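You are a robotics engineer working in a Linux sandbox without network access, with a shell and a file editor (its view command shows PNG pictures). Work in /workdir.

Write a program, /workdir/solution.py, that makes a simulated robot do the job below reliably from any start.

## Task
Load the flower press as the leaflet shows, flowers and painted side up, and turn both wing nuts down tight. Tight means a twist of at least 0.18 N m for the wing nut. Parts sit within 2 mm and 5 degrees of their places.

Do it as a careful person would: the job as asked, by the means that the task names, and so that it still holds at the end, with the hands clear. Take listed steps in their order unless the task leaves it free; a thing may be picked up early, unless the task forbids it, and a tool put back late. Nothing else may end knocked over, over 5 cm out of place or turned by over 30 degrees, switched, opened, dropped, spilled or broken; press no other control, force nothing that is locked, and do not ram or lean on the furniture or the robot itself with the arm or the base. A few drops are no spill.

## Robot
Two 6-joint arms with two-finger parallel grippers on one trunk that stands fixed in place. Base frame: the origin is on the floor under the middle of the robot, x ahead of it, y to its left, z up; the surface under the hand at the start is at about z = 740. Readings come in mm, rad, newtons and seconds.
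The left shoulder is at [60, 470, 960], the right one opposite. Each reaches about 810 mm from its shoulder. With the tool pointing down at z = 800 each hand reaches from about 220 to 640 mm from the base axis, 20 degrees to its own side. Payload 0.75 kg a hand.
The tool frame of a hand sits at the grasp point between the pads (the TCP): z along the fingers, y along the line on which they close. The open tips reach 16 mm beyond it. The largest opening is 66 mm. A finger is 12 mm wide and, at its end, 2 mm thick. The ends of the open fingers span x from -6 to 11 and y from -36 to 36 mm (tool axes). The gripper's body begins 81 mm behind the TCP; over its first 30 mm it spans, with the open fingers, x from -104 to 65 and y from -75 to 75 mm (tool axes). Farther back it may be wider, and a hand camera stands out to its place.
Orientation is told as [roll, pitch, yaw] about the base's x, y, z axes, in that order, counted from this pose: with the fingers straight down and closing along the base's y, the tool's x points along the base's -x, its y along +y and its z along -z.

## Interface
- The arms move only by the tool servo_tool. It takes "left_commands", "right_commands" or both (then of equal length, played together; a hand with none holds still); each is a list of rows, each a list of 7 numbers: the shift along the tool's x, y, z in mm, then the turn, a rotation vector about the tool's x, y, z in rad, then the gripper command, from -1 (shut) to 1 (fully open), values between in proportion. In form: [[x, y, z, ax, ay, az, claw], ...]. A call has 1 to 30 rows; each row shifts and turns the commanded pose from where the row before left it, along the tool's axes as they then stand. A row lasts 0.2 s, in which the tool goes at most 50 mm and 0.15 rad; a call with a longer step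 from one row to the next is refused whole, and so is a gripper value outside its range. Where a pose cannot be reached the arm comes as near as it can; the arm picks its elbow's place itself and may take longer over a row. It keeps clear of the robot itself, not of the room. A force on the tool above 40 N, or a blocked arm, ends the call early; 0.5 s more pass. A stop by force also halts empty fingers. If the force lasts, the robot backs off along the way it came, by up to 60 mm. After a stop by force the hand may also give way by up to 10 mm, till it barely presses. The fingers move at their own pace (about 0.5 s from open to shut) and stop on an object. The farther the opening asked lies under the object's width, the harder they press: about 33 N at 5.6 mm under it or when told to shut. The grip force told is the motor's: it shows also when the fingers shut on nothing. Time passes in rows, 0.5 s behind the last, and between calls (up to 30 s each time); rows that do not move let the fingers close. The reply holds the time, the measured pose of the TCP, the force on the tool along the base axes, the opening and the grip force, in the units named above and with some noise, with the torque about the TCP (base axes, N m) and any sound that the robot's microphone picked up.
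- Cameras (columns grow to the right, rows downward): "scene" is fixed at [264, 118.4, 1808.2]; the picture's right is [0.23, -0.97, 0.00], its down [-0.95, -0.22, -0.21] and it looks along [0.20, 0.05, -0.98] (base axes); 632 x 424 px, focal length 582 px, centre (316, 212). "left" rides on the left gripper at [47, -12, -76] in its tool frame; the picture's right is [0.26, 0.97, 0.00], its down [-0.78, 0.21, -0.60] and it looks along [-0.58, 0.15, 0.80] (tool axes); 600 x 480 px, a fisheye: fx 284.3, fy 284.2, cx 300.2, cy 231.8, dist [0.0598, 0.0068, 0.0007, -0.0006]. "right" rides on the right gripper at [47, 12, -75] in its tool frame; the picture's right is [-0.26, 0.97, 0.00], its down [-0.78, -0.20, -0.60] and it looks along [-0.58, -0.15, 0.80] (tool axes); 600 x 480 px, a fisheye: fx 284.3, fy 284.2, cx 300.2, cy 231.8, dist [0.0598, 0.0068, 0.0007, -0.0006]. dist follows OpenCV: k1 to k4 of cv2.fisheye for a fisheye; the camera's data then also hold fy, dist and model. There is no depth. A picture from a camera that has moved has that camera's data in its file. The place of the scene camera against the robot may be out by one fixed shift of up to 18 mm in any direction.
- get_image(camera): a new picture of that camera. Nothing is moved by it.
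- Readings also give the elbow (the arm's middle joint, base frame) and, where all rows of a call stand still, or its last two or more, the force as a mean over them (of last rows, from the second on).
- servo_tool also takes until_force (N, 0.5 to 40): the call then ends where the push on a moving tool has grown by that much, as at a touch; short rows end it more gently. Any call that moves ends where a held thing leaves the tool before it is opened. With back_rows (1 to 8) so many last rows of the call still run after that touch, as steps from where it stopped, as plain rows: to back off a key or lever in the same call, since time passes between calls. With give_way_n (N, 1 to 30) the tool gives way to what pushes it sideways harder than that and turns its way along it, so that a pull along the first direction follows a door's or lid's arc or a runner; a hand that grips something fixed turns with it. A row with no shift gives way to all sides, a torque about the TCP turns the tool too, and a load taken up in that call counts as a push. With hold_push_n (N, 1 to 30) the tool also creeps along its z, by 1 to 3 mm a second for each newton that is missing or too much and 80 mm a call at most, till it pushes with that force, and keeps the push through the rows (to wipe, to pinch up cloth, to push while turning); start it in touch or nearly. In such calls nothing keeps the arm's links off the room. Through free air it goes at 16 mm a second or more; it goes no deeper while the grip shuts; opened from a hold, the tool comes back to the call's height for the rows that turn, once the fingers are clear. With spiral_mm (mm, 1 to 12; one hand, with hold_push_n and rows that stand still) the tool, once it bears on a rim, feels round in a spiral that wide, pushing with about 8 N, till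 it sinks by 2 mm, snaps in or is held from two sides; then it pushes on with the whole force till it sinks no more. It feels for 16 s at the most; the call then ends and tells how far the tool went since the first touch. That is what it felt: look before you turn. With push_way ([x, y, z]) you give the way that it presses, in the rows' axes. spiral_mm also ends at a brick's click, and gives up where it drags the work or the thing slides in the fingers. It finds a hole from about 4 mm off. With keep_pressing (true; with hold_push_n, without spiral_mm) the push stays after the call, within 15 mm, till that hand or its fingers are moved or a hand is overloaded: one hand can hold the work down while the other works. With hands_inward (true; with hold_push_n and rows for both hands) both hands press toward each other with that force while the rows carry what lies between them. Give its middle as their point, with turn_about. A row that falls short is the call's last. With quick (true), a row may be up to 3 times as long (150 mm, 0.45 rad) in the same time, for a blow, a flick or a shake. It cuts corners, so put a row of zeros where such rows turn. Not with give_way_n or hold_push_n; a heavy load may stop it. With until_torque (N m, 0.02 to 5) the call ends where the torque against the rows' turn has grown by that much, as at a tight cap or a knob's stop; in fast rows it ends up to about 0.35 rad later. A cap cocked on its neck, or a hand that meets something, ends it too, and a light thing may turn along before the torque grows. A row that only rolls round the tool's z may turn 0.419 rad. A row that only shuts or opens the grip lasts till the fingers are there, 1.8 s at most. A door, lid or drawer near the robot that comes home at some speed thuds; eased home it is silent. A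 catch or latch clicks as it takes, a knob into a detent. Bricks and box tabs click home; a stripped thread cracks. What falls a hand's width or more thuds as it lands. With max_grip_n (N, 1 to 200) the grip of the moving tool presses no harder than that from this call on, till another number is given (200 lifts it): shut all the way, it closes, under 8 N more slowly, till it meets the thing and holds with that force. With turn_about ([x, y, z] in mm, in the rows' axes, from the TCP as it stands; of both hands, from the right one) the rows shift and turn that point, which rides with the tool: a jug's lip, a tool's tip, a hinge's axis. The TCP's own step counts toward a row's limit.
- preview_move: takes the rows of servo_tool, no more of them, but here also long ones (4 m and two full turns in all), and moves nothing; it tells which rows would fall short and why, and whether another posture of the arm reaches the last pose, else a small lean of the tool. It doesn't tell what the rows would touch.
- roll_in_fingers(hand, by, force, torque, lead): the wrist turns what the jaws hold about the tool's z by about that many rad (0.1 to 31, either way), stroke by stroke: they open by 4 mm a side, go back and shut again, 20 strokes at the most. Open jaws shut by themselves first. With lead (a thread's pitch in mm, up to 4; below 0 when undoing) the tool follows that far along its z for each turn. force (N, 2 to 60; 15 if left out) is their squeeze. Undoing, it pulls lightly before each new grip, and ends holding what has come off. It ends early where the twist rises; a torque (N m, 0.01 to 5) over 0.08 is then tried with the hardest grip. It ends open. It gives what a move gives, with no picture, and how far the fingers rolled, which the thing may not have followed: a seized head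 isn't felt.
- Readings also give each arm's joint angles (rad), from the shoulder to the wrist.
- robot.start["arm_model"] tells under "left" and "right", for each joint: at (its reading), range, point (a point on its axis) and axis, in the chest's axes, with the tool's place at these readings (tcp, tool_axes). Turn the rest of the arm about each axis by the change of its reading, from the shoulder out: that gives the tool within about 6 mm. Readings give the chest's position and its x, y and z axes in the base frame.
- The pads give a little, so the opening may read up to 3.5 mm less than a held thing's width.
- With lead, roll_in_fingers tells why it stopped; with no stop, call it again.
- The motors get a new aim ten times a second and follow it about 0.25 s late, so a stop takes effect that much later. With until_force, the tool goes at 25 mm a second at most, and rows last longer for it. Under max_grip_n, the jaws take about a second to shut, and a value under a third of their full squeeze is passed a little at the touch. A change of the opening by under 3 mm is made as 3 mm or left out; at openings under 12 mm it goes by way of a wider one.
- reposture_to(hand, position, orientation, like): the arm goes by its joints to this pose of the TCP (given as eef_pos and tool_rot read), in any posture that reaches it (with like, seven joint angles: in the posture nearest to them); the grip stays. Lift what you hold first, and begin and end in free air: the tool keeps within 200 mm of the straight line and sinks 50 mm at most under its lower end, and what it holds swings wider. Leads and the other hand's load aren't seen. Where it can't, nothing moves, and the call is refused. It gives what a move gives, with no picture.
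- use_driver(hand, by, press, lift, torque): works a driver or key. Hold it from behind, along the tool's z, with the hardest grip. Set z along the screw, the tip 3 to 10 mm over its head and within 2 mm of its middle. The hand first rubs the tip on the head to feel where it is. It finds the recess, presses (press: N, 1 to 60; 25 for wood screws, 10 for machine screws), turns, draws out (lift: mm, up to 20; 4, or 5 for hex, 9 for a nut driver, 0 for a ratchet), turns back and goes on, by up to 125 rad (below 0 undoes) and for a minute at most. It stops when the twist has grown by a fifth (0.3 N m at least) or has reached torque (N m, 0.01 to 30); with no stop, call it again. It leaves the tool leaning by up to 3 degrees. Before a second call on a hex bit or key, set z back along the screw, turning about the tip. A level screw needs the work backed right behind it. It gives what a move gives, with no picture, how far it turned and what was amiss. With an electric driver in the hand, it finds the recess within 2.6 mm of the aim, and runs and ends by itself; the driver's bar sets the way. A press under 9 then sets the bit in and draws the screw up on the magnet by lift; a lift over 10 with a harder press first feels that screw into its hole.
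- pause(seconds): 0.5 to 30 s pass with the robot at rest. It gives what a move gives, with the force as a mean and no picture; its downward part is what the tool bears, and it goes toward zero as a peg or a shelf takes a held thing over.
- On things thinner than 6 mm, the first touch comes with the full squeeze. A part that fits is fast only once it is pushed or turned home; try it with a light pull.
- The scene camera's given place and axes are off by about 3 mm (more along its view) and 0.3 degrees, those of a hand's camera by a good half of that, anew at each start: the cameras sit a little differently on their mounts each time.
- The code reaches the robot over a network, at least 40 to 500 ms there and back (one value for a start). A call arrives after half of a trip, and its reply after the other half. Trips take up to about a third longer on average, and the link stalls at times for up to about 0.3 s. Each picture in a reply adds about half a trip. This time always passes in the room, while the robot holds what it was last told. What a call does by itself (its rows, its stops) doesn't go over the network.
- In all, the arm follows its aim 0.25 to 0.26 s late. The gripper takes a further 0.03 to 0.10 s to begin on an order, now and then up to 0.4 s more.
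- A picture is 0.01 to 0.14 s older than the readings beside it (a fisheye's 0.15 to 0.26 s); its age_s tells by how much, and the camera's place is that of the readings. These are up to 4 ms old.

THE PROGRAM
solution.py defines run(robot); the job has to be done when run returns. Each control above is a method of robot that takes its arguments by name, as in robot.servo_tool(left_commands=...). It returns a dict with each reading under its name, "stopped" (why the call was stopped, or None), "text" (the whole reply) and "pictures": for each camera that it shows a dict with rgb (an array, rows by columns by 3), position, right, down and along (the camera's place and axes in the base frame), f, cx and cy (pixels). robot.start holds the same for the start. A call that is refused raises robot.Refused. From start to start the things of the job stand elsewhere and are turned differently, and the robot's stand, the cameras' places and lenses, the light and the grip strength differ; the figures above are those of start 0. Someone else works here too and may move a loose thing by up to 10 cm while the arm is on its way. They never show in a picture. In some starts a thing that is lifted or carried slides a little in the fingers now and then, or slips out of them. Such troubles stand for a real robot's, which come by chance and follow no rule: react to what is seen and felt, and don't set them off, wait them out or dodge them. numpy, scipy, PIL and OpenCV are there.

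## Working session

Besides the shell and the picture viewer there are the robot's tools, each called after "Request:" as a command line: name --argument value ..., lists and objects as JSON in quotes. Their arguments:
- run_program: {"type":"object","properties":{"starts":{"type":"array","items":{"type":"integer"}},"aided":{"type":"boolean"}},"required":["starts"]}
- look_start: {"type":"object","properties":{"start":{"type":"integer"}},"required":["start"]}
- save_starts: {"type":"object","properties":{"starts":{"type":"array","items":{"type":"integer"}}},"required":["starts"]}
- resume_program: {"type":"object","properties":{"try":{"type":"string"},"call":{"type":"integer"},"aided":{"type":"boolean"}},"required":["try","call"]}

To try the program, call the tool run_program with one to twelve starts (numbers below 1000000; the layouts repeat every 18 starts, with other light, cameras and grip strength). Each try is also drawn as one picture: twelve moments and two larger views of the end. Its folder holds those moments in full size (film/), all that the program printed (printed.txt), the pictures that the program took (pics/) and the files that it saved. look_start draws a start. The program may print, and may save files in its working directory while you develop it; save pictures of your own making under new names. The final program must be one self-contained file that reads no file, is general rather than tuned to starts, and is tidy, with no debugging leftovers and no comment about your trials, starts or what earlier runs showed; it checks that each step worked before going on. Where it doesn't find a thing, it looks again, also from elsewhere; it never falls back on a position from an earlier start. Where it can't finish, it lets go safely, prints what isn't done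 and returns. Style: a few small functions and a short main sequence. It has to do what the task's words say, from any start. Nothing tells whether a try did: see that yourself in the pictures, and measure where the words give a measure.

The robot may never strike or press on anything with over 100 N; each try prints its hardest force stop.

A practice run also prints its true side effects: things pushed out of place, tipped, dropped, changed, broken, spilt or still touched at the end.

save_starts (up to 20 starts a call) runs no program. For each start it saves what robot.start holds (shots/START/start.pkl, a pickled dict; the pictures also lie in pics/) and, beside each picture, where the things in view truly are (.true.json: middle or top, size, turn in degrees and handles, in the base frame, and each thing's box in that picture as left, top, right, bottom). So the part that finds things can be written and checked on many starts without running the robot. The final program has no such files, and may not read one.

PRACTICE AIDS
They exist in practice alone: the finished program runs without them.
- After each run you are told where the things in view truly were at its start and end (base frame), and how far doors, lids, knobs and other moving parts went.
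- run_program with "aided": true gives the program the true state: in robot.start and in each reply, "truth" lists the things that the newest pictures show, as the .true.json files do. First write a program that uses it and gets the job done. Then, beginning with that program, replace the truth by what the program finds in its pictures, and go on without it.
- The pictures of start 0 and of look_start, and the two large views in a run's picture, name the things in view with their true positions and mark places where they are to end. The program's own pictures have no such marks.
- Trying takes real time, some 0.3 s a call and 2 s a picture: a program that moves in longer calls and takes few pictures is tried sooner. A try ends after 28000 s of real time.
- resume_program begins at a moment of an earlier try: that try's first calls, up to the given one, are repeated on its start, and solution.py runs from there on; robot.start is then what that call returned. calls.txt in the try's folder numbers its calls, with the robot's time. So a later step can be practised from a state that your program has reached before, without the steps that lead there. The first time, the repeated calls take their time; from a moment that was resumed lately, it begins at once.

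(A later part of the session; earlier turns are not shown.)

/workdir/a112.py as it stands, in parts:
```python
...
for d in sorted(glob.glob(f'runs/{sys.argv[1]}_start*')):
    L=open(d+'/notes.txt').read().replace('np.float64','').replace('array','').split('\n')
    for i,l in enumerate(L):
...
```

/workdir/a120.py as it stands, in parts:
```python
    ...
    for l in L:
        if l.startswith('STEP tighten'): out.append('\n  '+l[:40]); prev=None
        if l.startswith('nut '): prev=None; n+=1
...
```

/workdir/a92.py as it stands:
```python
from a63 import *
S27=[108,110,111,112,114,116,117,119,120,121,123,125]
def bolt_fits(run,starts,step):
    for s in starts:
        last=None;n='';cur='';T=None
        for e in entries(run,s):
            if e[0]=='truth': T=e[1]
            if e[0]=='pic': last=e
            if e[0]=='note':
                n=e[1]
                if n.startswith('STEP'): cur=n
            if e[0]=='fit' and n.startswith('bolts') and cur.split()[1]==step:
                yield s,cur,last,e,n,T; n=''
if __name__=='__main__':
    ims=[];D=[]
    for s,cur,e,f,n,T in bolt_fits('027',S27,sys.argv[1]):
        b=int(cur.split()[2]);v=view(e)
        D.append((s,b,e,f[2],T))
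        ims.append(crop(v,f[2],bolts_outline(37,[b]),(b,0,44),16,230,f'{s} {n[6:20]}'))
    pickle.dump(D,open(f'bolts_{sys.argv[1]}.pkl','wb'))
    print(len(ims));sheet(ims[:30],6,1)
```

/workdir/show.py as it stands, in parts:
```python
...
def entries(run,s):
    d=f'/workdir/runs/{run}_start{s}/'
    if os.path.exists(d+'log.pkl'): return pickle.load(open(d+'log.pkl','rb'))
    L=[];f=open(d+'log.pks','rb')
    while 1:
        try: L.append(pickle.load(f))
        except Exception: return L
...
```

Request:
run_program --starts '[146,148,152,155,156,159,150,151,153,158,160,161]' --aided true

```text
start 146: the program ran to its end; ended at 2827 s after 1387 calls; force stops 0; side effects: none; picture: runs/032_start146/film.png
truly, at the start (base frame, mm): press base middle [603.0, 96.0, 771.0], turned -102.0 degrees; cardboard pad middle [559.0, 289.0, 756.0], turned -10.0 degrees; daisy blotter middle [587.0, -151.0, 755.0], turned 7.0 degrees; cardboard pad middle [601.0, -235.0, 756.0], turned 6.0 degrees; violet blotter middle [610.0, 539.0, 755.0], turned -10.0 degrees; cardboard pad middle [576.0, 372.0, 756.0], turned -11.0 degrees; fern blotter middle [574.0, -67.0, 755.0], turned 8.0 degrees; cardboard pad middle [593.0, 456.0, 756.0], turned -13.0 degrees; painted board middle [436.0, -380.0, 746.0], turned -94.0 degrees; washer middle [498.0, 137.0, 755.0], turned -109.0 degrees; washer middle [377.0, 124.0, 755.0], turned -73.0 degrees; wing nut middle [514.0, 12.0, 747.0], turned 146.0 degrees; wing nut middle [266.0, 186.0, 747.0], turned 174.0 degrees; washer rest middle [384.0, 103.0, 747.0], turned -73.0 degrees; washer rest middle [505.0, 158.0, 747.0], turned -109.0 degrees; drying rest middle [594.0, -192.0, 747.0], turned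 -81.0 degrees
truly, at the end (base frame, mm): press base middle [286.0, 2.0, 771.0], turned -93.0 degrees; cardboard pad middle [286.0, 3.0, 777.0], turned -92.0 degrees; daisy blotter middle [286.0, 2.0, 759.0], turned 87.0 degrees; cardboard pad middle [286.0, 2.0, 763.0], turned 87.0 degrees; violet blotter middle [286.0, 3.0, 766.0], turned -93.0 degrees; cardboard pad middle [286.0, 2.0, 770.0], turned -92.0 degrees; fern blotter middle [287.0, 1.0, 773.0], turned 87.0 degrees; cardboard pad middle [286.0, 3.0, 756.0], turned -93.0 degrees; painted board middle [286.0, 1.0, 785.0], turned 88.0 degrees; washer middle [283.0, -68.0, 792.0], turned 103.0 degrees; washer middle [290.0, 72.0, 792.0], turned 179.0 degrees; wing nut middle [290.0, 72.0, 801.0], turned -59.0 degrees; wing nut middle [283.0, -68.0, 801.0], turned -67.0 degrees; drying rest middle [585.0, 413.0, 747.0], turned -101.0 degrees; washer rest middle [505.0, 158.0, 747.0], turned -109.0 degrees; washer rest middle [384.0, 103.0, 747.0], turned -73.0 degrees
Trouble: the washer is not in the fingers.
The press is loaded and both wing nuts are tight.

start 148: the program ran to its end; ended at 3000 s after 1329 calls; force stops 0; side effects: none; picture: runs/032_start148/film.png
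truly, at the start (base frame, mm): press base middle [606.0, 59.0, 771.0], turned 40.0 degrees; cardboard pad middle [572.0, 236.0, 756.0], turned 11.0 degrees; daisy blotter middle [587.0, -201.0, 755.0], turned 5.0 degrees; cardboard pad middle [597.0, -285.0, 756.0], turned 4.0 degrees; violet blotter middle [531.0, 488.0, 755.0], turned 11.0 degrees; cardboard pad middle [559.0, 320.0, 756.0], turned 10.0 degrees; fern blotter middle [577.0, -117.0, 755.0], turned 6.0 degrees; cardboard pad middle [545.0, 404.0, 756.0], turned 8.0 degrees; painted board middle [504.0, -487.0, 746.0], turned 26.0 degrees; washer middle [376.0, 61.0, 755.0], turned -107.0 degrees; washer middle [482.0, 45.0, 755.0], turned -105.0 degrees; wing nut middle [474.0, 103.0, 747.0], turned 91.0 degrees; wing nut middle [361.0, 196.0, 747.0], turned -134.0 degrees; washer rest middle [382.0, 82.0, 747.0], turned -107.0 degrees; washer rest middle [477.0, 23.0, 747.0], turned -105.0 degrees; drying rest middle [592.0, -243.0, 747.0], turned -83.0 degrees
truly, at the end (base frame, mm): press base middle [278.0, 3.0, 771.0], turned 80.0 degrees; cardboard pad middle [278.0, 4.0, 777.0], turned -100.0 degrees; daisy blotter middle [277.0, 2.0, 759.0], turned 80.0 degrees; cardboard pad middle [278.0, 3.0, 770.0], turned 80.0 degrees; violet blotter middle [278.0, 4.0, 766.0], turned -100.0 degrees; cardboard pad middle [278.0, 3.0, 756.0], turned -100.0 degrees; fern blotter middle [278.0, 3.0, 773.0], turned 80.0 degrees; cardboard pad middle [278.0, 4.0, 763.0], turned -100.0 degrees; painted board middle [278.0, 2.0, 785.0], turned 81.0 degrees; washer middle [267.0, -66.0, 792.0], turned -63.0 degrees; washer middle [290.0, 72.0, 792.0], turned 168.0 degrees; wing nut middle [266.0, -66.0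, 801.0], turned -70.0 degrees; wing nut middle [291.0, 72.0, 801.0], turned 157.0 degrees; drying rest middle [552.0, 361.0, 747.0], turned -81.0 degrees; drying rest middle [592.0, -243.0, 747.0], turned -83.0 degrees
Trouble: the nut did not come up.
The press is loaded and both wing nuts are tight.

start 152: the program ran to its end; ended at 2397 s after 1078 calls; force stops 0; side effects: none; picture: runs/032_start152/film.png
truly, at the start (base frame, mm): press base middle [551.0, -50.0, 771.0], turned -19.0 degrees; cardboard pad middle [539.0, 163.0, 756.0], turned -17.0 degrees; daisy blotter middle [506.0, -292.0, 755.0], turned -14.0 degrees; cardboard pad middle [488.0, -375.0, 756.0], turned -15.0 degrees; violet blotter middle [621.0, 405.0, 755.0], turned -17.0 degrees; cardboard pad middle [566.0, 244.0, 756.0], turned -18.0 degrees; fern blotter middle [524.0, -209.0, 755.0], turned -13.0 degrees; cardboard pad middle [594.0, 324.0, 756.0], turned -20.0 degrees; painted board middle [557.0, -536.0, 746.0], turned -90.0 degrees; washer middle [370.0, 47.0, 755.0], turned -114.0 degrees; washer middle [396.0, -44.0, 755.0], turned -99.0 degrees; wing nut middle [352.0, 212.0, 747.0], turned 122.0 degrees; wing nut middle [299.0, 102.0, 747.0], turned 69.0 degrees; washer rest middle [379.0, 67.0, 747.0], turned -114.0 degrees; washer rest middle [393.0, -65.0, 747.0], turned -99.0 degrees; drying rest middle [497.0, -333.0, 747.0], turned -102.0 degrees
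truly, at the end (base frame, mm): press base middle [274.0, -2.0, 771.0], turned -99.0 degrees; cardboard pad middle [274.0, -2.0, 777.0], turned -99.0 degrees; daisy blotter middle [275.0, -3.0, 759.0], turned 81.0 degrees; cardboard pad middle [274.0, -3.0, 763.0], turned 81.0 degrees; violet blotter middle [274.0, -2.0, 766.0], turned -99.0 degrees; cardboard pad middle [274.0, -3.0, 770.0], turned -98.0 degrees; fern blotter middle [273.0, -3.0, 773.0], turned 81.0 degrees; cardboard pad middle [275.0, -2.0, 756.0], turned -99.0 degrees; painted board middle [274.0, -3.0, 785.0], turned 82.0 degrees; washer middle [284.0, 67.0, 792.0], turned 144.0 degrees; washer middle [263.0, -71.0, 792.0], turned -148.0 degrees; wing nut middle [285.0, 67.0, 801.0], turned 2.0 degrees; wing nut middle [263.0, -72.0, 801.0], turned -74.0 degrees; drying rest middle [498.0, -333.0, 747.0], turned -102.0 degrees; drying rest middle [580.0, 284.0, 747.0], turned -109.0 degrees
The press is loaded and both wing nuts are tight.

start 155: the program ran to its end; ended at 2054 s after 918 calls; force stops 0; side effects: none; picture: runs/032_start155/film.png
truly, at the start (base frame, mm): press base middle [329.0, 298.0, 771.0], turned -89.0 degrees; cardboard pad middle [561.0, 249.0, 756.0], turned 8.0 degrees; daisy blotter middle [546.0, -99.0, 755.0], turned -4.0 degrees; cardboard pad middle [543.0, -184.0, 756.0], turned -5.0 degrees; violet blotter middle [534.0, 503.0, 755.0], turned 8.0 degrees; cardboard pad middle [552.0, 334.0, 756.0], turned 7.0 degrees; fern blotter middle [549.0, -14.0, 755.0], turned -3.0 degrees; cardboard pad middle [543.0, 418.0, 756.0], turned 5.0 degrees; painted board middle [434.0, -308.0, 755.0], turned -6.0 degrees; washer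 middle [422.0, 236.0, 755.0], turned -73.0 degrees; washer middle [416.0, 89.0, 755.0], turned -91.0 degrees; wing nut middle [405.0, -62.0, 747.0], turned 21.0 degrees; wing nut middle [559.0, 54.0, 747.0], turned -173.0 degrees; washer rest middle [415.0, 257.0, 747.0], turned -73.0 degrees; drying rest middle [548.0, 375.0, 747.0], turned -84.0 degrees; washer rest middle [416.0, 67.0, 747.0], turned -91.0 degrees
truly, at the end (base frame, mm): press base middle [271.0, 0.0, 771.0], turned -90.0 degrees; cardboard pad middle [270.0, 0.0, 777.0], turned -90.0 degrees; daisy blotter middle [271.0, -1.0, 759.0], turned 90.0 degrees; cardboard pad middle [270.0, -1.0, 763.0], turned 90.0 degrees; violet blotter middle [272.0, 0.0, 766.0], turned -90.0 degrees; cardboard pad middle [272.0, 1.0, 756.0], turned -90.0 degrees; fern blotter middle [271.0, 0.0, 773.0], turned 90.0 degrees; cardboard pad middle [272.0, 0.0, 770.0], turned -90.0 degrees; painted board middle [271.0, -1.0, 785.0], turned 90.0 degrees; washer middle [271.0, -70.0, 791.0], turned 171.0 degrees; washer middle [271.0, 70.0, 791.0], turned 177.0 degrees; wing nut middle [271.0, 70.0, 801.0], turned -155.0 degrees; wing nut middle [270.0, -70.0, 801.0], turned 52.0 degrees; drying rest middle [548.0, 375.0, 747.0], turned -84.0 degrees; washer rest middle [415.0, 257.0, 747.0], turned -73.0 degrees
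The press is loaded and both wing nuts are tight.

start 156: the program ran to its end; ended at 2332 s after 1226 calls; force stops 0; side effects: none; picture: runs/032_start156/film.png
truly, at the start (base frame, mm): press base middle [620.0, 113.0, 771.0], turned -118.0 degrees; cardboard pad middle [543.0, 304.0, 756.0], turned 4.0 degrees; daisy blotter middle [580.0, -173.0, 755.0], turned -14.0 degrees; cardboard pad middle [563.0, -256.0, 756.0], turned -15.0 degrees; violet blotter middle [535.0, 559.0, 755.0], turned 4.0 degrees; cardboard pad middle [540.0, 389.0, 756.0], turned 3.0 degrees; fern blotter middle [598.0, -90.0, 755.0], turned -13.0 degrees; cardboard pad middle [538.0, 474.0, 756.0], turned 1.0 degrees; painted board middle [723.0, -349.0, 746.0], turned 175.0 degrees; washer middle [392.0, 66.0, 755.0], turned -86.0 degrees; washer middle [484.0, 97.0, 755.0], turned -68.0 degrees; wing nut middle [360.0, -21.0, 747.0], turned -144.0 degrees; wing nut middle [419.0, 293.0, 747.0], turned 120.0 degrees; washer rest middle [390.0, 88.0, 747.0], turned -86.0 degrees; washer rest middle [493.0, 77.0, 747.0], turned -68.0 degrees; drying rest middle [539.0, 431.0, 747.0], turned -88.0 degrees
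truly, at the end (base frame, mm): press base middle [286.0, 7.0, 771.0], turned -103.0 degrees; cardboard pad middle [285.0, 7.0, 777.0], turned -102.0 degrees; daisy blotter middle [285.0, 7.0, 759.0], turned 78.0 degrees; cardboard pad middle [286.0, 6.0, 756.0], turned 78.0 degrees; violet blotter middle [285.0, 7.0, 766.0], turned -103.0 degrees; cardboard pad middle [286.0, 6.0, 763.0], turned -102.0 degrees; fern blotter middle [286.0, 7.0, 773.0], turned 77.0 degrees; cardboard pad middle [286.0, 7.0, 770.0], turned -103.0 degrees; painted board middle [286.0, 6.0, 785.0], turned -102.0 degrees; washer middle [301.0, 75.0, 792.0], turned 172.0 degrees; washer middle [271.0, -62.0, 792.0], turned 119.0 degrees; wing nut middle [270.0, -62.0, 801.0], turned 123.0 degrees; wing nut middle [301.0, 75.0, 801.0], turned -74.0 degrees; drying rest middle [540.0, 431.0, 747.0], turned -88.0 degrees; drying rest middle [572.0, -214.0, 747.0], turned -102.0 degrees
The press is loaded and both wing nuts are tight.

start 159: the program ran to its end; ended at 3176 s after 1490 calls; force stops 0; side effects: none; picture: runs/032_start159/film.png
truly, at the start (base frame, mm): press base middle [524.0, 101.0, 771.0], turned 16.0 degrees; cardboard pad middle [494.0, 282.0, 756.0], turned -4.0 degrees; daisy blotter middle [434.0, -136.0, 755.0], turned -20.0 degrees; cardboard pad middle [407.0, -217.0, 756.0], turned -21.0 degrees; violet blotter middle [520.0, 536.0, 755.0], turned -4.0 degrees; cardboard pad middle [503.0, 367.0, 756.0], turned -5.0 degrees; fern blotter middle [461.0, -55.0, 755.0], turned -19.0 degrees; cardboard pad middle [511.0, 451.0, 756.0], turned -7.0 degrees; painted board middle [314.0, -111.0, 746.0], turned 67.0 degrees; washer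 middle [339.0, 146.0, 755.0], turned -86.0 degrees; washer middle [398.0, 80.0, 755.0], turned -88.0 degrees; wing nut middle [329.0, 367.0, 747.0], turned -119.0 degrees; wing nut middle [412.0, 189.0, 747.0], turned -45.0 degrees; washer rest middle [338.0, 168.0, 747.0], turned -86.0 degrees; washer rest middle [398.0, 58.0, 747.0], turned -88.0 degrees; drying rest middle [421.0, -176.0, 747.0], turned -108.0 degrees
truly, at the end (base frame, mm): press base middle [257.0, 48.0, 771.0], turned 89.0 degrees; cardboard pad middle [257.0, 49.0, 777.0], turned -92.0 degrees; daisy blotter middle [257.0, 48.0, 759.0], turned 88.0 degrees; cardboard pad middle [257.0, 47.0, 763.0], turned 89.0 degrees; cardboard pad middle [257.0, 47.0, 770.0], turned -91.0 degrees; cardboard pad middle [257.0, 49.0, 756.0], turned -91.0 degrees; painted board middle [257.0, 47.0, 785.0], turned 89.0 degrees; washer middle [256.0, -22.0, 792.0], turned 154.0 degrees; washer middle [259.0, 118.0, 792.0], turned -180.0 degrees; wing nut middle [259.0, 118.0, 801.0], turned -1.0 degrees; wing nut middle [256.0, -22.0, 801.0], turned 162.0 degrees; drying rest middle [507.0, 409.0, 747.0], turned -96.0 degrees; drying rest middle [421.0, -176.0, 747.0], turned -108.0 degrees; washer rest middle [338.0, 168.0, 747.0], turned -86.0 degrees
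Trouble: the hand was stopped on its way to the nut.
Trouble: the hand was stopped on its way to the nut.
Trouble: the hand was stopped on its way to the nut.
Trouble: the hand was stopped on its way to the nut.
Trouble: the hand was stopped on its way to the nut.
Trouble: the hand was stopped on its way to the nut.
Trouble: the violet did not come up.
The press is loaded and both wing nuts are tight.

start 150: the program ran to its end; ended at 2594 s after 1171 calls; force stops 0; side effects: none; picture: runs/032_start150/film.png
truly, at the start (base frame, mm): press base middle [615.0, 98.0, 771.0], turned -138.0 degrees; cardboard pad middle [506.0, 333.0, 756.0], turned -14.0 degrees; daisy blotter middle [561.0, -158.0, 755.0], turned -7.0 degrees; cardboard pad middle [553.0, -243.0, 756.0], turned -8.0 degrees; violet blotter middle [577.0, 578.0, 755.0], turned -14.0 degrees; cardboard pad middle [530.0, 415.0, 756.0], turned -15.0 degrees; fern blotter middle [568.0, -74.0, 755.0], turned -6.0 degrees; cardboard pad middle [553.0, 497.0, 756.0], turned -17.0 degrees; painted board middle [530.0, -357.0, 758.0], turned -123.0 degrees; washer middle [481.0, 147.0, 755.0], turned -94.0 degrees; washer middle [457.0, 49.0, 755.0], turned -85.0 degrees; wing nut middle [408.0, 95.0, 747.0], turned 90.0 degrees; wing nut middle [386.0, 4.0, 747.0], turned 156.0 degrees; washer rest middle [459.0, 27.0, 747.0], turned -85.0 degrees; washer rest middle [483.0, 169.0, 747.0], turned -94.0 degrees; drying rest middle [557.0, -200.0, 747.0], turned -95.0 degrees
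truly, at the end (base frame, mm): press base middle [274.0, 3.0, 771.0], turned -96.0 degrees; cardboard pad middle [274.0, 3.0, 777.0], turned -95.0 degrees; daisy blotter middle [274.0, 2.0, 759.0], turned 84.0 degrees; cardboard pad middle [274.0, 4.0, 770.0], turned 85.0 degrees; violet blotter middle [274.0, 2.0, 766.0], turned -95.0 degrees; cardboard pad middle [273.0, 4.0, 763.0], turned -96.0 degrees; fern blotter middle [274.0, 2.0, 773.0], turned 85.0 degrees; cardboard pad middle [275.0, 4.0, 756.0], turned -96.0 degrees; painted board middle [274.0, 2.0, 785.0], turned -95.0 degrees; washer middle [280.0, 73.0, 792.0], turned 178.0 degrees; washer middle [268.0, -67.0, 792.0], turned 143.0 degrees; wing nut middle [267.0, -67.0, 801.0], turned 170.0 degrees; wing nut middle [281.0, 73.0, 801.0], turned 139.0 degrees; drying rest middle [542.0, 456.0, 747.0], turned -106.0 degrees; washer rest middle [483.0, 169.0, 747.0], turned -94.0 degrees; drying rest middle [557.0, -200.0, 747.0], turned -95.0 degrees
Trouble: the base is not in the fingers.
Trouble: the base is not in the fingers.
The press is loaded and both wing nuts are tight.

start 151: the program ran to its end; ended at 2390 s after 1115 calls; force stops 0; side effects: none; picture: runs/032_start151/film.png
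truly, at the start (base frame, mm): press base middle [364.0, 105.0, 771.0], turned 100.0 degrees; cardboard pad middle [504.0, 311.0, 756.0], turned -14.0 degrees; daisy blotter middle [560.0, -131.0, 755.0], turned 3.0 degrees; cardboard pad middle [567.0, -216.0, 756.0], turned 2.0 degrees; violet blotter middle [573.0, 556.0, 755.0], turned -14.0 degrees; cardboard pad middle [527.0, 393.0, 756.0], turned -15.0 degrees; fern blotter middle [553.0, -46.0, 755.0], turned 4.0 degrees; cardboard pad middle [550.0, 474.0, 756.0], turned -17.0 degrees; painted board middle [639.0, -344.0, 758.0], turned 157.0 degrees; washer middle [586.0, 172.0, 755.0], turned -73.0 degrees; washer middle [465.0, 165.0, 755.0], turned -70.0 degrees; wing nut middle [640.0, 124.0, 747.0], turned -178.0 degrees; wing nut middle [325.0, -41.0, 747.0], turned -149.0 degrees; drying rest middle [563.0, -173.0, 747.0], turned -85.0 degrees; washer rest middle [473.0, 144.0, 747.0], turned -70.0 degrees; washer rest middle [580.0, 193.0, 747.0], turned -73.0 degrees
truly, at the end (base frame, mm): press base middle [266.0, 5.0, 771.0], turned 87.0 degrees; cardboard pad middle [265.0, 5.0, 777.0], turned -92.0 degrees; daisy blotter middle [265.0, 5.0, 759.0], turned 88.0 degrees; cardboard pad middle [266.0, 5.0, 770.0], turned 88.0 degrees; violet blotter middle [266.0, 5.0, 766.0], turned -92.0 degrees; cardboard pad middle [266.0, 5.0, 763.0], turned -92.0 degrees; fern blotter middle [266.0, 5.0, 773.0], turned 88.0 degrees; cardboard pad middle [266.0, 5.0, 756.0], turned -92.0 degrees; painted board middle [266.0, 4.0, 784.0], turned -92.0 degrees; washer middle [263.0, -66.0, 791.0], turned 167.0 degrees; washer middle [269.0, 75.0, 791.0], turned -173.0 degrees; wing nut middle [269.0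, 75.0, 801.0], turned 37.0 degrees; wing nut middle [263.0, -65.0, 801.0], turned 61.0 degrees; drying rest middle [538.0, 433.0, 747.0], turned -106.0 degrees; washer rest middle [473.0, 144.0, 747.0], turned -70.0 degrees; drying rest middle [564.0, -173.0, 747.0], turned -85.0 degrees
Trouble: the washer did not go onto the press.
The press is loaded and both wing nuts are tight.

start 153: the program ran to its end; ended at 2031 s after 1033 calls; force stops 0; side effects: none; picture: runs/032_start153/film.png
truly, at the start (base frame, mm): press base middle [466.0, 6.0, 771.0], turned -88.0 degrees; cardboard pad middle [589.0, 221.0, 756.0], turned 22.0 degrees; daisy blotter middle [572.0, -242.0, 755.0], turned 10.0 degrees; cardboard pad middle [590.0, -325.0, 756.0], turned 9.0 degrees; violet blotter middle [500.0, 460.0, 755.0], turned 22.0 degrees; cardboard pad middle [560.0, 301.0, 756.0], turned 21.0 degrees; fern blotter middle [554.0, -159.0, 755.0], turned 11.0 degrees; cardboard pad middle [530.0, 380.0, 756.0], turned 19.0 degrees; painted board middle [356.0, -419.0, 746.0], turned 12.0 degrees; washer middle [349.0, 40.0, 755.0], turned -62.0 degrees; washer middle [361.0, -30.0, 755.0], turned -88.0 degrees; wing nut middle [587.0, -53.0, 747.0], turned -81.0 degrees; wing nut middle [390.0, 132.0, 747.0], turned -7.0 degrees; washer rest middle [361.0, -52.0, 747.0], turned -88.0 degrees; drying rest middle [581.0, -283.0, 747.0], turned -78.0 degrees; washer rest middle [339.0, 60.0, 747.0], turned -62.0 degrees
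truly, at the end (base frame, mm): press base middle [271.0, -71.0, 771.0], turned -103.0 degrees; cardboard pad middle [272.0, -70.0, 777.0], turned -103.0 degrees; daisy blotter middle [271.0, -72.0, 759.0], turned 76.0 degrees; cardboard pad middle [271.0, -72.0, 756.0], turned 77.0 degrees; violet blotter middle [272.0, -71.0, 766.0], turned -103.0 degrees; cardboard pad middle [271.0, -70.0, 763.0], turned -103.0 degrees; fern blotter middle [271.0, -72.0, 773.0], turned 77.0 degrees; cardboard pad middle [271.0, -70.0, 770.0], turned -103.0 degrees; painted board middle [271.0, -72.0, 785.0], turned 77.0 degrees; washer middle [256.0, -139.0, 792.0], turned -130.0 degrees; washer middle [288.0, -3.0, 792.0], turned -133.0 degrees; wing nut middle [255.0, -139.0, 801.0], turned -40.0 degrees; wing nut middle [287.0, -3.0, 801.0], turned 156.0 degrees; drying rest middle [545.0, 340.0, 747.0], turned -70.0 degrees; drying rest middle [581.0, -283.0, 747.0], turned -78.0 degrees
The press is loaded and both wing nuts are tight.

start 158: the program ran to its end; ended at 2270 s after 1017 calls; force stops 0; side effects: none; picture: runs/032_start158/film.png
truly, at the start (base frame, mm): press base middle [546.0, 192.0, 771.0], turned -85.0 degrees; cardboard pad middle [445.0, 397.0, 756.0], turned -1.0 degrees; daisy blotter middle [479.0, -57.0, 755.0], turned -2.0 degrees; cardboard pad middle [478.0, -142.0, 756.0], turned -3.0 degrees; violet blotter middle [457.0, 652.0, 755.0], turned -1.0 degrees; cardboard pad middle [449.0, 482.0, 756.0], turned -2.0 degrees; fern blotter middle [479.0, 28.0, 755.0], turned -1.0 degrees; cardboard pad middle [453.0, 567.0, 756.0], turned -4.0 degrees; painted board middle [590.0, -320.0, 753.0], turned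 134.0 degrees; washer middle [463.0, 251.0, 755.0], turned -102.0 degrees; washer middle [453.0, 149.0, 755.0], turned -106.0 degrees; wing nut middle [647.0, 128.0, 747.0], turned -64.0 degrees; wing nut middle [684.0, 247.0, 747.0], turned -164.0 degrees; drying rest middle [479.0, -99.0, 747.0], turned -90.0 degrees; washer rest middle [467.0, 272.0, 747.0], turned -102.0 degrees; washer rest middle [447.0, 128.0, 747.0], turned -106.0 degrees
truly, at the end (base frame, mm): press base middle [272.0, -7.0, 771.0], turned -91.0 degrees; cardboard pad middle [272.0, -6.0, 777.0], turned -91.0 degrees; daisy blotter middle [271.0, -7.0, 759.0], turned 89.0 degrees; cardboard pad middle [272.0, -7.0, 756.0], turned 89.0 degrees; violet blotter middle [272.0, -7.0, 766.0], turned -91.0 degrees; cardboard pad middle [273.0, -7.0, 763.0], turned -91.0 degrees; fern blotter middle [272.0, -6.0, 773.0], turned -91.0 degrees; cardboard pad middle [272.0, -7.0, 770.0], turned -91.0 degrees; painted board middle [272.0, -8.0, 785.0], turned -90.0 degrees; washer middle [271.0, -77.0, 791.0], turned 82.0 degrees; washer middle [274.0, 63.0, 791.0], turned 178.0 degrees; wing nut middle [273.0, 63.0, 801.0], turned -99.0 degrees; wing nut middle [271.0, -77.0, 801.0], turned 130.0 degrees; drying rest middle [451.0, 524.0, 747.0], turned -93.0 degrees; washer rest middle [467.0, 272.0, 747.0], turned -102.0 degrees; washer rest middle [447.0, 128.0, 747.0], turned -106.0 degrees
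Trouble: the nut did not come up.
The press is loaded and both wing nuts are tight.

start 160: the program ran to its end; ended at 2491 s after 997 calls; force stops 1, the hardest at 40 N; side effects: none; picture: runs/032_start160/film.png
truly, at the start (base frame, mm): press base middle [555.0, 2.0, 771.0], turned 72.0 degrees; cardboard pad middle [500.0, 218.0, 756.0], turned 24.0 degrees; daisy blotter middle [506.0, -257.0, 755.0], turned 2.0 degrees; cardboard pad middle [512.0, -342.0, 756.0], turned 1.0 degrees; violet blotter middle [406.0, 456.0, 755.0], turned 24.0 degrees; cardboard pad middle [468.0, 297.0, 756.0], turned 23.0 degrees; fern blotter middle [501.0, -172.0, 755.0], turned 3.0 degrees; cardboard pad middle [437.0, 376.0, 756.0], turned 21.0 degrees; painted board middle [432.0, -418.0, 756.0], turned 135.0 degrees; washer middle [361.0, 84.0, 755.0], turned -85.0 degrees; washer middle [418.0, -34.0, 755.0], turned -80.0 degrees; wing nut middle [334.0, -80.0, 747.0], turned 164.0 degrees; wing nut middle [276.0, -79.0, 747.0], turned 80.0 degrees; drying rest middle [509.0, -299.0, 747.0], turned -86.0 degrees; washer rest middle [359.0, 106.0, 747.0], turned -85.0 degrees; washer rest middle [422.0, -56.0, 747.0], turned -80.0 degrees
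truly, at the end (base frame, mm): press base middle [251.0, 157.0, 771.0], turned 53.0 degrees; cardboard pad middle [252.0, 157.0, 776.0], turned -127.0 degrees; cardboard pad middle [251.0, 158.0, 763.0], turned 53.0 degrees; cardboard pad middle [251.0, 158.0, 756.0], turned -127.0 degrees; fern blotter middle [250.0, 157.0, 773.0], turned 53.0 degrees; cardboard pad middle [251.0, 157.0, 770.0], turned -127.0 degrees; painted board middle [251.0, 156.0, 784.0], turned -127.0 degrees; washer middle [208.0, 102.0, 791.0], turned 48.0 degrees; washer middle [292.0, 214.0, 791.0], turned -77.0 degrees; wing nut middle [293.0, 213.0, 807.0], turned 0.0 degrees; wing nut middle [209.0, 101.0, 807.0], turned 154.0 degrees; drying rest middle [454.0, 337.0, 747.0], turned -69.0 degrees; drying rest middle [509.0, -299.0, 747.0], turned -86.0 degrees; washer rest middle [359.0, 106.0, 747.0], turned -85.0 degrees
Trouble: the fingers missed the nut.
Trouble: the nut did not go onto the press.
Trouble: found no way to take the press.
Trouble: found no way to take the press.
Trouble: found no way to take the press.
Trouble: found no way to take the press.
Trouble: found no way to take the press.
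Trouble: found no way to take the press.
Trouble: found no way to take the press.
Not done: turn a wing nut down; turn a wing nut down; tighten a wing nut; tighten a wing nut.

start 161: the program ran to its end; ended at 2073 s after 978 calls; force stops 0; side effects: none; picture: runs/032_start161/film.png
truly, at the start (base frame, mm): press base middle [528.0, 77.0, 771.0], turned -84.0 degrees; cardboard pad middle [503.0, 252.0, 756.0], turned 12.0 degrees; daisy blotter middle [398.0, -185.0, 755.0], turned 7.0 degrees; cardboard pad middle [411.0, -269.0, 756.0], turned 6.0 degrees; violet blotter middle [457.0, 502.0, 755.0], turned 12.0 degrees; cardboard pad middle [488.0, 335.0, 756.0], turned 11.0 degrees; fern blotter middle [385.0, -101.0, 755.0], turned 8.0 degrees; cardboard pad middle [472.0, 419.0, 756.0], turned 9.0 degrees; painted board middle [677.0, -396.0, 746.0], turned 139.0 degrees; washer middle [399.0, 80.0, 755.0], turned -98.0 degrees; washer middle [450.0, 24.0, 755.0], turned -93.0 degrees; wing nut middle [617.0, 120.0, 747.0], turned 77.0 degrees; wing nut middle [323.0, -15.0, 747.0], turned -50.0 degrees; washer rest middle [402.0, 102.0, 747.0], turned -98.0 degrees; drying rest middle [404.0, -227.0, 747.0], turned -81.0 degrees; washer rest middle [449.0, 2.0, 747.0], turned -93.0 degrees
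truly, at the end (base frame, mm): press base middle [274.0, 33.0, 771.0], turned -90.0 degrees; cardboard pad middle [274.0, 33.0, 777.0], turned -89.0 degrees; cardboard pad middle [274.0, 32.0, 756.0], turned 90.0 degrees; violet blotter middle [274.0, 33.0, 766.0], turned -90.0 degrees; cardboard pad middle [275.0, 32.0, 770.0], turned -89.0 degrees; cardboard pad middle [274.0, 33.0, 763.0], turned -90.0 degrees; painted board middle [274.0, 32.0, 785.0], turned -89.0 degrees; washer middle [275.0, -37.0, 791.0], turned -177.0 degrees; washer middle [274.0, 103.0, 792.0], turned 178.0 degrees; wing nut middle [274.0, 103.0, 801.0], turned -122.0 degrees; wing nut middle [275.0, -37.0, 801.0], turned -6.0 degrees; drying rest middle [480.0, 376.0, 747.0], turned -79.0 degrees; drying rest middle [404.0, -227.0, 747.0], turned -81.0 degrees; washer rest middle [402.0, 102.0, 747.0], turned -98.0 degrees
The press is loaded and both wing nuts are tight.
```

```bash
cd /workdir; for d in runs/032_start*; do echo $d; grep "^STEP tighten\|^STROKE\|^TIGHT\|^SNUG\|^TROUBLE" $d/notes.txt | sed 's/STROKE //; s/ False//; s/ True/!/; s/ t .*//; s/STEP tighten/\n   /' | grep -v "^[0-9]* 0.0$" | tr '\n' ';'; echo; done; ls -l --time-style=full-iso runs/032_start*/notes.txt | cut -c30-
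```

```text
runs/032_start146
TROUBLE the washer is not in the fingers;;    -70;11 1.56;12 0.53!;13 0.04!;SNUG after 13;;    70;11 0.58;12 1.21!;13 0.25!;SNUG after 13;;    -70;14 0.03!;15 0.08!;TIGHT after 15;;    70;14 0.17!;15 0.02!;TIGHT after 15;
runs/032_start148
TROUBLE the nut did not come up;;    -70;11 1.8;12 0.06!;13 0.57!;SNUG after 13;;    70;11 1.41!;12 0.01!;SNUG after 12;;    -70;14 0.04!;15 0.0!;TIGHT after 15;;    70;13 0.89!;14 0.1!;TIGHT after 14;
runs/032_start150
TROUBLE the base is not in the fingers;TROUBLE the base is not in the fingers;;    -70;12 0.03!;13 0.09!;TIGHT after 13;;    70;13 0.11!;14 0.11!;TIGHT after 14;
runs/032_start151
TROUBLE the washer did not go onto the press;;    -70;13 0.04!;14 0.02!;TIGHT after 14;;    70;14 0.08!;15 0.05!;TIGHT after 15;
runs/032_start152
;    -70;11 1.65;12 0.02!;13 0.56!;SNUG after 13;;    70;13 0.02!;14 0.01!;TIGHT after 14;;    -70;14 0.25!;15 0.08!;TIGHT after 15;
runs/032_start153
;    -70;13 0.0!;14 0.0!;TIGHT after 14;;    70;11 1.22;12 0.5!;13 0.01!;SNUG after 13;;    70;14 0.08!;15 0.01!;TIGHT after 15;
runs/032_start155
;    -70;13 0.04!;14 0.01!;TIGHT after 14;;    70;14 0.01!;15 0.01!;TIGHT after 15;
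runs/032_start156
;    -70;11 1.8;12 0.02!;13 0.0!;SNUG after 13;;    70;11 0.64;12 0.92!;13 0.01!;SNUG after 13;;    -70;14 0.31!;15 0.02!;TIGHT after 15;;    70;14 0.03!;15 -0.0!;TIGHT after 15;
runs/032_start158
TROUBLE the nut did not come up;;    -70;14 0.01!;15 0.01!;TIGHT after 15;;    70;13 0.03!;14 0.02!;TIGHT after 14;
runs/032_start159
TROUBLE the hand was stopped on its way to the nut;TROUBLE the hand was stopped on its way to the nut;TROUBLE the hand was stopped on its way to the nut;TROUBLE the hand was stopped on its way to the nut;TROUBLE the hand was stopped on its way to the nut;TROUBLE the hand was stopped on its way to the nut;TROUBLE the violet did not come up;;    -70;13 0.01!;14 0.09!;TIGHT after 14;;    70;13 0.01!;14 0.01!;TIGHT after 14;
runs/032_start160
TROUBLE the fingers missed the nut;TROUBLE the nut did not go onto the press;;    -70;TROUBLE found no way to take the press;;    -70;TROUBLE found no way to take the press;;    -70;TROUBLE found no way to take the press;;    -70;TROUBLE found no way to take the press;;    -70;TROUBLE found no way to take the press;;    -70;TROUBLE found no way to take the press;;    -70;TROUBLE found no way to take the press;
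runs/032_start161
;    -70;13 0.02!;14 0.01!;TIGHT after 14;;    70;12 0.01!;13 0.01!;TIGHT after 13;
7 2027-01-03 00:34:37.507353061 +0000 runs/032_start146/notes.txt
8 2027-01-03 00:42:52.788837187 +0000 runs/032_start148/notes.txt
0 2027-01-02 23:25:07.805628761 +0000 runs/032_start150/notes.txt
7 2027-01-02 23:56:52.725505408 +0000 runs/032_start151/notes.txt
4 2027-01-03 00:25:37.019900643 +0000 runs/032_start152/notes.txt
2 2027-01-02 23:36:50.728212375 +0000 runs/032_start153/notes.txt
7 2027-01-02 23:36:05.847137772 +0000 runs/032_start155/notes.txt
1 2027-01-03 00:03:23.212439358 +0000 runs/032_start156/notes.txt
7 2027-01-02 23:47:00.625821262 +0000 runs/032_start158/notes.txt
9 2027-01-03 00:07:45.854523245 +0000 runs/032_start159/notes.txt
6 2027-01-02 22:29:58.266975901 +0000 runs/032_start160/notes.txt
4 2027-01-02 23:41:41.075363196 +0000 runs/032_start161/notes.txt
```

```bash
cd /workdir; awk '/STEP start_nut/,0' runs/032_start160/notes.txt | sed 's/np.float64//g; s/array//g' | cut -c1-230 | head -90
```

```text
STEP start_nut -70 t 1541.5 call 624
plan ('right', 'nut', ([ 282., -181.,  740.]), 0, (0.0), ([271., -63., 802.]))
plan ('right', 'nut', ([ 282., -181.,  740.]), 0, (0.0), ([271., -63., 802.]))
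refit nut [ 1.24  0.23 -0.03 -0.45 -1.88 -0.11] 0.69
refit nut [-0.22  0.55  0.05 -0.72  5.43 -2.21] 0.63
at grasp [ 0.11 -0.43  0.13 -1.6   2.29 -0.49]
in hand nut [ 0.23 -0.19 -0.32 -0.96 -1.15 -0.  ] 0.7 32.6 [ 0.06  0.21 22.54]
press [-0.41  0.46  0.85  0.78 -4.88 -5.11] 0.66
seated [ 1.09 -1.8  -0.05] 0.83 1.0 0.07
bolts [ 1.06 -1.69 -0.05  0.01 -0.   -0.  ] 0.83
in hand nut [-0.07 -0.07 -0.08  1.65 13.41  0.  ] 0.76 32.6 [ 0.14  0.12 22.5 ]
lined up 5 [-0.06  0.01] [5.78]
in hand nut [  0.23   0.15  -0.31   4.51 -11.22  -0.05] 0.78 32.6 [ 0.25  0.22 22.16]
SUNK nut [1.77] 0.015 [0.4, -1.2, 1.8]
   started t 1610.5 lag [20. 11.] q5 2.49 Tz 0.09 w 32.6 22.9  
FOOT [-71.57  -0.96  44.56] [([274.0, 2.0, 771.0], 91.0), ([275.0, -68.0, 807.0], -169.0)]
press [-2.4   0.13  0.15  0.45  0.54 18.95] 0.74
nut [0.2 0.5 3.5] 1.78 0.8
truth [([274.0, 2.0, 771.0], 91.0), ([275.0, -68.0, 807.0], -169.0)]
press [-0.15  0.18  0.29 -0.01 -1.49  2.01] 0.83
STEP start_nut 70 t 1624.5 call 658
plan ('left', 'nut', ([281., 225., 740.]), 0, (0.0), ([268.,  75., 802.]))
plan ('left', 'nut', ([281., 225., 740.]), 0, (0.0), ([268.,  75., 802.]))
refit nut [ 0.16 -0.39 -0.02  0.03  1.37 -2.17] 0.73
refit nut [-0.02  0.1   0.03  0.89 -1.33  2.8 ] 0.73
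at grasp [-0.54  0.68 -0.77 -1.76 -0.1   2.61]
in hand nut [ -0.02   0.64  -0.27   1.86 -19.67  -0.02] 0.78 32.6 [ 0.27 -0.11 23.46]
press [ 0.74 -0.01 -0.02  0.32  0.15 -1.83] 0.76
seated [ 1.01 -0.48 -0.33] 0.83 1.0 0.05
bolts [ 0.89 -0.58 -0.33  0.01  0.04 -0.  ] 0.83
in hand nut [ 0.98 -0.33  0.06 -0.16  8.61  0.03] 0.84 32.6 [ 1.35 -0.43 23.54]
lined up 3 [ 0.3  -0.25] [4.35]
in hand nut [ -0.06   0.08   0.12   2.21 -12.87  -0.01] 0.73 32.6 [ 1.13 -0.38 23.64]
SUNK nut [-0.13] 0.015 [-4.6, 8.9, 0.4]
in hand nut [ -0.01   0.02  -0.15  -0.47 -17.76  -0.12] 0.79 32.6 [ 0.9  -0.35 23.46]
SUNK nut [0.1] 0.026 [3.0, -4.7, 11.6]
in hand nut [-0.2  -0.   -0.03  0.4  21.48  0.12] 0.74 32.6 [ 0.97 -0.35 23.46]
SUNK nut [0.09] 0.036 [-0.4, 3.0, 12.9]
TROUBLE the nut did not go onto the press
stopped left stopped in row 8 (left hand): the force on the tool passed its limit at 40 N (the readings are from after the stop); the commanded pose is now the measured one []
press [-0.16 -1.22  0.03 -0.04  0.11 -3.75] 0.53
nut [0.2 1.3 6.3] 1.12 0.68
press [-0.59  0.91 -0.17  0.7  -0.7  -3.7 ] 0.69
nut [ 0.1 -0.3  3.5] 1.58 0.83
groups {} [('base', 0.61, 246.0, 160.0, 754.0)]
STEP tighten -70 t 1816.6 call 736
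plan None
TROUBLE found no way to take the press
press [-0.69  0.11  0.7  -0.01 -4.99 -9.92] 0.68
nut [0.9 0.  6.4] 1.12 0.72
press [ 0.44  0.02  0.22 -0.44 -0.47  5.5 ] 0.68
nut [ 2.2 -0.6  3.1] 1.58 0.73
groups {} [('base', 0.65, 246.0, 160.0, 754.0)]
STEP tighten -70 t 1923.7 call 779
plan None
TROUBLE found no way to take the press
press [ 1.38 -0.33  0.22 -0.35  2.44 -8.76] 0.56
nut [-1.   1.   5.9] 1.12 0.76
press [-1.72  0.88 -0.   -0.46 -1.06  3.13] 0.64
nut [ 0.1 -1.   3.3] 1.59 0.81
groups {} [('base', 0.6, 246.0, 161.0, 754.0)]
STEP tighten -70 t 2035.6 call 822
plan None
TROUBLE found no way to take the press
press [ 0.64 -0.22 -0.    0.37 -0.86 -6.19] 0.67
nut [-0.2  0.1  6.2] 1.13 0.76
press [-0.62 -0.2  -0.22  0.34  0.46  3.38] 0.59
nut [1.  0.2 6.2] 1.59 0.75
groups {} [('base', 0.67, 246.0, 160.0, 754.0)]
STEP tighten -70 t 2145.2 call 865
plan None
TROUBLE found no way to take the press
press [ 0.55 -0.25  0.23  0.3   0.79 -7.04] 0.74
nut [-0.6  0.9  6. ] 1.12 0.77
press [-0.99  0.07 -0.17  0.1  -0.39  0.46] 0.79
nut [0.8 0.2 5.9] 1.59 0.73
groups {} [('base', 0.62, 246.0, 160.0, 754.0)]
STEP tighten -70 t 2257.2 call 908
plan None
TROUBLE found no way to take the press
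press [ 2.82 -0.94 -0.01  0.57 -0.3  14.06] 0.54
nut [-1.7  2.2  5.8] 1.13 0.69
press [ -2.84   0.98  -0.17   0.29  -0.9  -18.57] 0.68
nut [ 0.  -0.3  3.5] 1.58 0.85
groups {} [('base', 0.65, 246.0, 160.0, 754.0)]
STEP tighten -70 t 2368.8 call 951
plan None
TROUBLE found no way to take the press
press [-0.93  0.96  0.22 -0.19 -1.52 -2.61] 0.7
nut [1.  0.3 6.4] 1.12 0.75
```

```bash
cd /workdir; cat > a127.py <<'E'
from a92 import *
import glob
for run in ('030','032'):
  for d in sorted(glob.glob(f'runs/{run}_start*')):
    s=int(d.split('start')[1])
    cur=None;seq={-70:[],70:[]};rolls={-70:0,70:0};W={-70:[],70:[]}
    for e in entries(run,s):
        if e[0]=='note' and e[1].startswith('STEP'):
            w=e[1].split(); cur=int(w[2]) if w[1]=='tighten' else None
        if e[0]=='note' and cur and ' roll ' in e[1]: rolls[cur]+=1
        if e[0]=='truth' and cur and e[1]:
            b=[t for t in e[1] if 'base' in t['name']]
            N=sorted([t for t in e[1] if 'wing' in t['name'] and t['centre'][2]>790],key=lambda t:t['centre'][1])
            Ws=sorted([t for t in e[1] if t['name']=='washer' and t['centre'][2]>785],key=lambda t:t['centre'][1])
            if b and len(N)==2:
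                for i,(k,t) in enumerate(zip((-70,70),N)):
                    y=(t['yaw']-b[0]['yaw'])%360
                    w=(Ws[i]['yaw']-b[0]['yaw'])%360 if len(Ws)==2 else np.nan
                    if not seq[k] or abs(seq[k][-1][0]-y)>1.5: seq[k].append((y,t['centre'][2],w))
    for k in seq:
        if len(seq[k])<8: continue
        y,z,w=np.array(seq[k]).T;turns=np.r_[0,np.cumsum((-np.diff(y)+10)%360-10)]/360
        lo,hi=(z-.5+turns).max(),(z+.5+turns).min()
        print(run,s,f'{k:3d}','PLATEAU' if rolls[k]>45 else 'hard   ','turns %.2f'%turns[-1],'z0 %.2f..%.2f'%(lo,hi),'end %.2f..%.2f'%(lo-turns[-1],hi-turns[-1]),'yaw end',y[-1]%360,'washer turned',((-np.diff(w)+30)%360-30).round()[-7:])
E
python a127.py
```

```text
030 126 -70 PLATEAU turns 5.71 z0 806.60..807.09 end 800.89..801.38 yaw end 210.0 washer turned [ 0.  0.  0.  0. -1.  4. -1.]
030 126  70 hard    turns 6.20 z0 806.70..807.08 end 800.50..800.88 yaw end 265.0 washer turned [0. 0. 0. 0. 1. 2. 0.]
030 127 -70 PLATEAU turns 5.71 z0 806.59..807.08 end 800.88..801.37 yaw end 28.0 washer turned [0. 0. 0. 0. 7. 3. 0.]
030 127  70 hard    turns 6.17 z0 806.67..807.08 end 800.50..800.90 yaw end 93.0 washer turned [ 0.  1. -1.  0.  2.  2. -1.]
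030 129 -70 PLATEAU turns 5.63 z0 806.58..807.08 end 800.95..801.45 yaw end 52.0 washer turned [0. 0. 0. 1. 9. 0. 0.]
030 129  70 hard    turns 6.28 z0 806.60..806.77 end 800.32..800.50 yaw end 238.0 washer turned [-1.  0.  0.  0.  1.  1. -1.]
030 131 -70 hard    turns 5.71 z0 806.59..807.07 end 800.88..801.36 yaw end 207.0 washer turned [0. 0. 0. 0. 0. 1. 0.]
030 131  70 PLATEAU turns 5.65 z0 806.58..807.07 end 800.94..801.42 yaw end 106.0 washer turned [0. 0. 0. 0. 0. 7. 1.]
030 136 -70 PLATEAU turns 5.68 z0 806.59..807.08 end 800.91..801.40 yaw end 32.0 washer turned [1. 0. 0. 8. 1. 1. 1.]
030 136  70 hard    turns 6.08 z0 806.58..806.94 end 800.50..800.86 yaw end 75.0 washer turned [0. 0. 1. 0. 1. 1. 2.]
030 139 -70 PLATEAU turns 5.66 z0 806.59..807.08 end 800.94..801.42 yaw end 46.0 washer turned [ 0.  0.  0.  0. 10.  1. -1.]
030 139  70 hard    turns 6.08 z0 806.58..806.92 end 800.50..800.85 yaw end 261.0 washer turned [0. 0. 0. 0. 1. 3. 1.]
030 140 -70 hard    turns 6.03 z0 806.53..806.73 end 800.50..800.70 yaw end 320.0 washer turned [ 0.  0.  0. -1.  1.  3.  2.]
030 140  70 hard    turns 6.20 z0 806.70..807.08 end 800.50..800.88 yaw end 268.0 washer turned [ 0.  1. -1. -1.  2.  0.  1.]
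030 142 -70 PLATEAU turns 5.70 z0 806.58..807.07 end 800.88..801.37 yaw end 208.0 washer turned [ 0. -1.  0.  0.  1.  4. -1.]
030 142  70 hard    turns 6.38 z0 806.88..806.94 end 800.50..800.56 yaw end 333.0 washer turned [0. 0. 0. 0. 1. 2. 0.]
030 143 -70 PLATEAU turns 6.29 z0 806.79..807.19 end 800.51..800.90 yaw end 44.0 washer turned [0. 0. 0. 6. 4. 2. 0.]
032 146 -70 PLATEAU turns 5.71 z0 807.19..807.09 end 801.49..801.38 yaw end 26.0 washer turned [ 0.  0.  0.  6.  0.  0. -1.]
032 146  70 PLATEAU turns 5.70 z0 806.95..806.95 end 801.25..801.25 yaw end 34.0 washer turned [0. 0. 0. 0. 1. 0. 0.]
032 148 -70 PLATEAU turns 5.70 z0 806.59..807.08 end 800.89..801.38 yaw end 210.0 washer turned [ 0.  0.  0. 11.  1. -3.  1.]
032 148  70 PLATEAU turns 5.72 z0 807.09..807.05 end 801.36..801.33 yaw end 77.0 washer turned [0. 0. 2. 1. 0. 0. 4.]
032 150 -70 hard    turns 6.06 z0 806.60..807.08 end 800.54..801.02 yaw end 265.0 washer turned [0. 0. 0. 0. 0. 2. 2.]
032 150  70 hard    turns 6.16 z0 806.66..806.94 end 800.50..800.78 yaw end 234.0 washer turned [ 0.  0.  0.  0.  1.  0. -1.]
032 151 -70 hard    turns 6.35 z0 806.60..806.85 end 800.24..800.50 yaw end 333.0 washer turned [0. 0. 0. 0. 1. 4. 2.]
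032 151  70 hard    turns 6.44 z0 806.50..806.94 end 800.06..800.49 yaw end 310.0 washer turned [0. 0. 0. 1. 0. 0. 0.]
032 152 -70 PLATEAU turns 5.71 z0 806.61..807.09 end 800.90..801.38 yaw end 25.0 washer turned [ 0. 13.  0.  2. -4.  1. -1.]
032 152  70 hard    turns 6.17 z0 806.67..807.07 end 800.50..800.90 yaw end 101.0 washer turned [0. 0. 0. 1. 1. 1. 1.]
032 153 -70 hard    turns 6.09 z0 806.59..807.08 end 800.50..800.98 yaw end 63.0 washer turned [ 0.  0.  2.  1. -1.  0.  0.]
032 153  70 PLATEAU turns 5.74 z0 806.59..807.08 end 800.85..801.34 yaw end 259.0 washer turned [ 0.  0.  0.  6. -1.  1.  1.]
032 155 -70 hard    turns 6.38 z0 806.59..806.88 end 800.21..800.50 yaw end 142.0 washer turned [0. 0. 0. 0. 2. 2. 2.]
032 155  70 hard    turns 6.48 z0 806.98..806.96 end 800.50..800.48 yaw end 295.0 washer turned [ 0.  0.  0. -1.  1.  1.  1.]
032 156 -70 PLATEAU turns 5.65 z0 806.60..807.09 end 800.94..801.44 yaw end 227.0 washer turned [ 1. -1.  0.  0. -1.  0.  0.]
032 156  70 PLATEAU turns 5.72 z0 806.50..806.93 end 800.78..801.21 yaw end 29.0 washer turned [0. 0. 0. 0. 1. 1. 0.]
032 158 -70 hard    turns 6.29 z0 806.50..806.72 end 800.21..800.43 yaw end 221.0 washer turned [1. 0. 2. 2. 1. 2. 0.]
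032 158  70 hard    turns 6.45 z0 806.59..806.95 end 800.14..800.50 yaw end 352.0 washer turned [0. 0. 0. 0. 1. 3. 1.]
032 159 -70 hard    turns 5.71 z0 806.70..806.71 end 800.99..801.01 yaw end 73.0 washer turned [0. 0. 0. 0. 0. 0. 3.]
032 159  70 hard    turns 6.18 z0 806.68..807.08 end 800.50..800.90 yaw end 270.0 washer turned [-1.  0.  0.  0.  2.  0.  1.]
032 161 -70 hard    turns 6.17 z0 806.67..806.70 end 800.50..800.53 yaw end 83.0 washer turned [0. 0. 0. 0. 0. 2. 2.]
032 161  70 hard    turns 6.01 z0 806.60..807.08 end 800.58..801.06 yaw end 328.0 washer turned [-1. -1.  0.  0.  0.  1.  1.]
```

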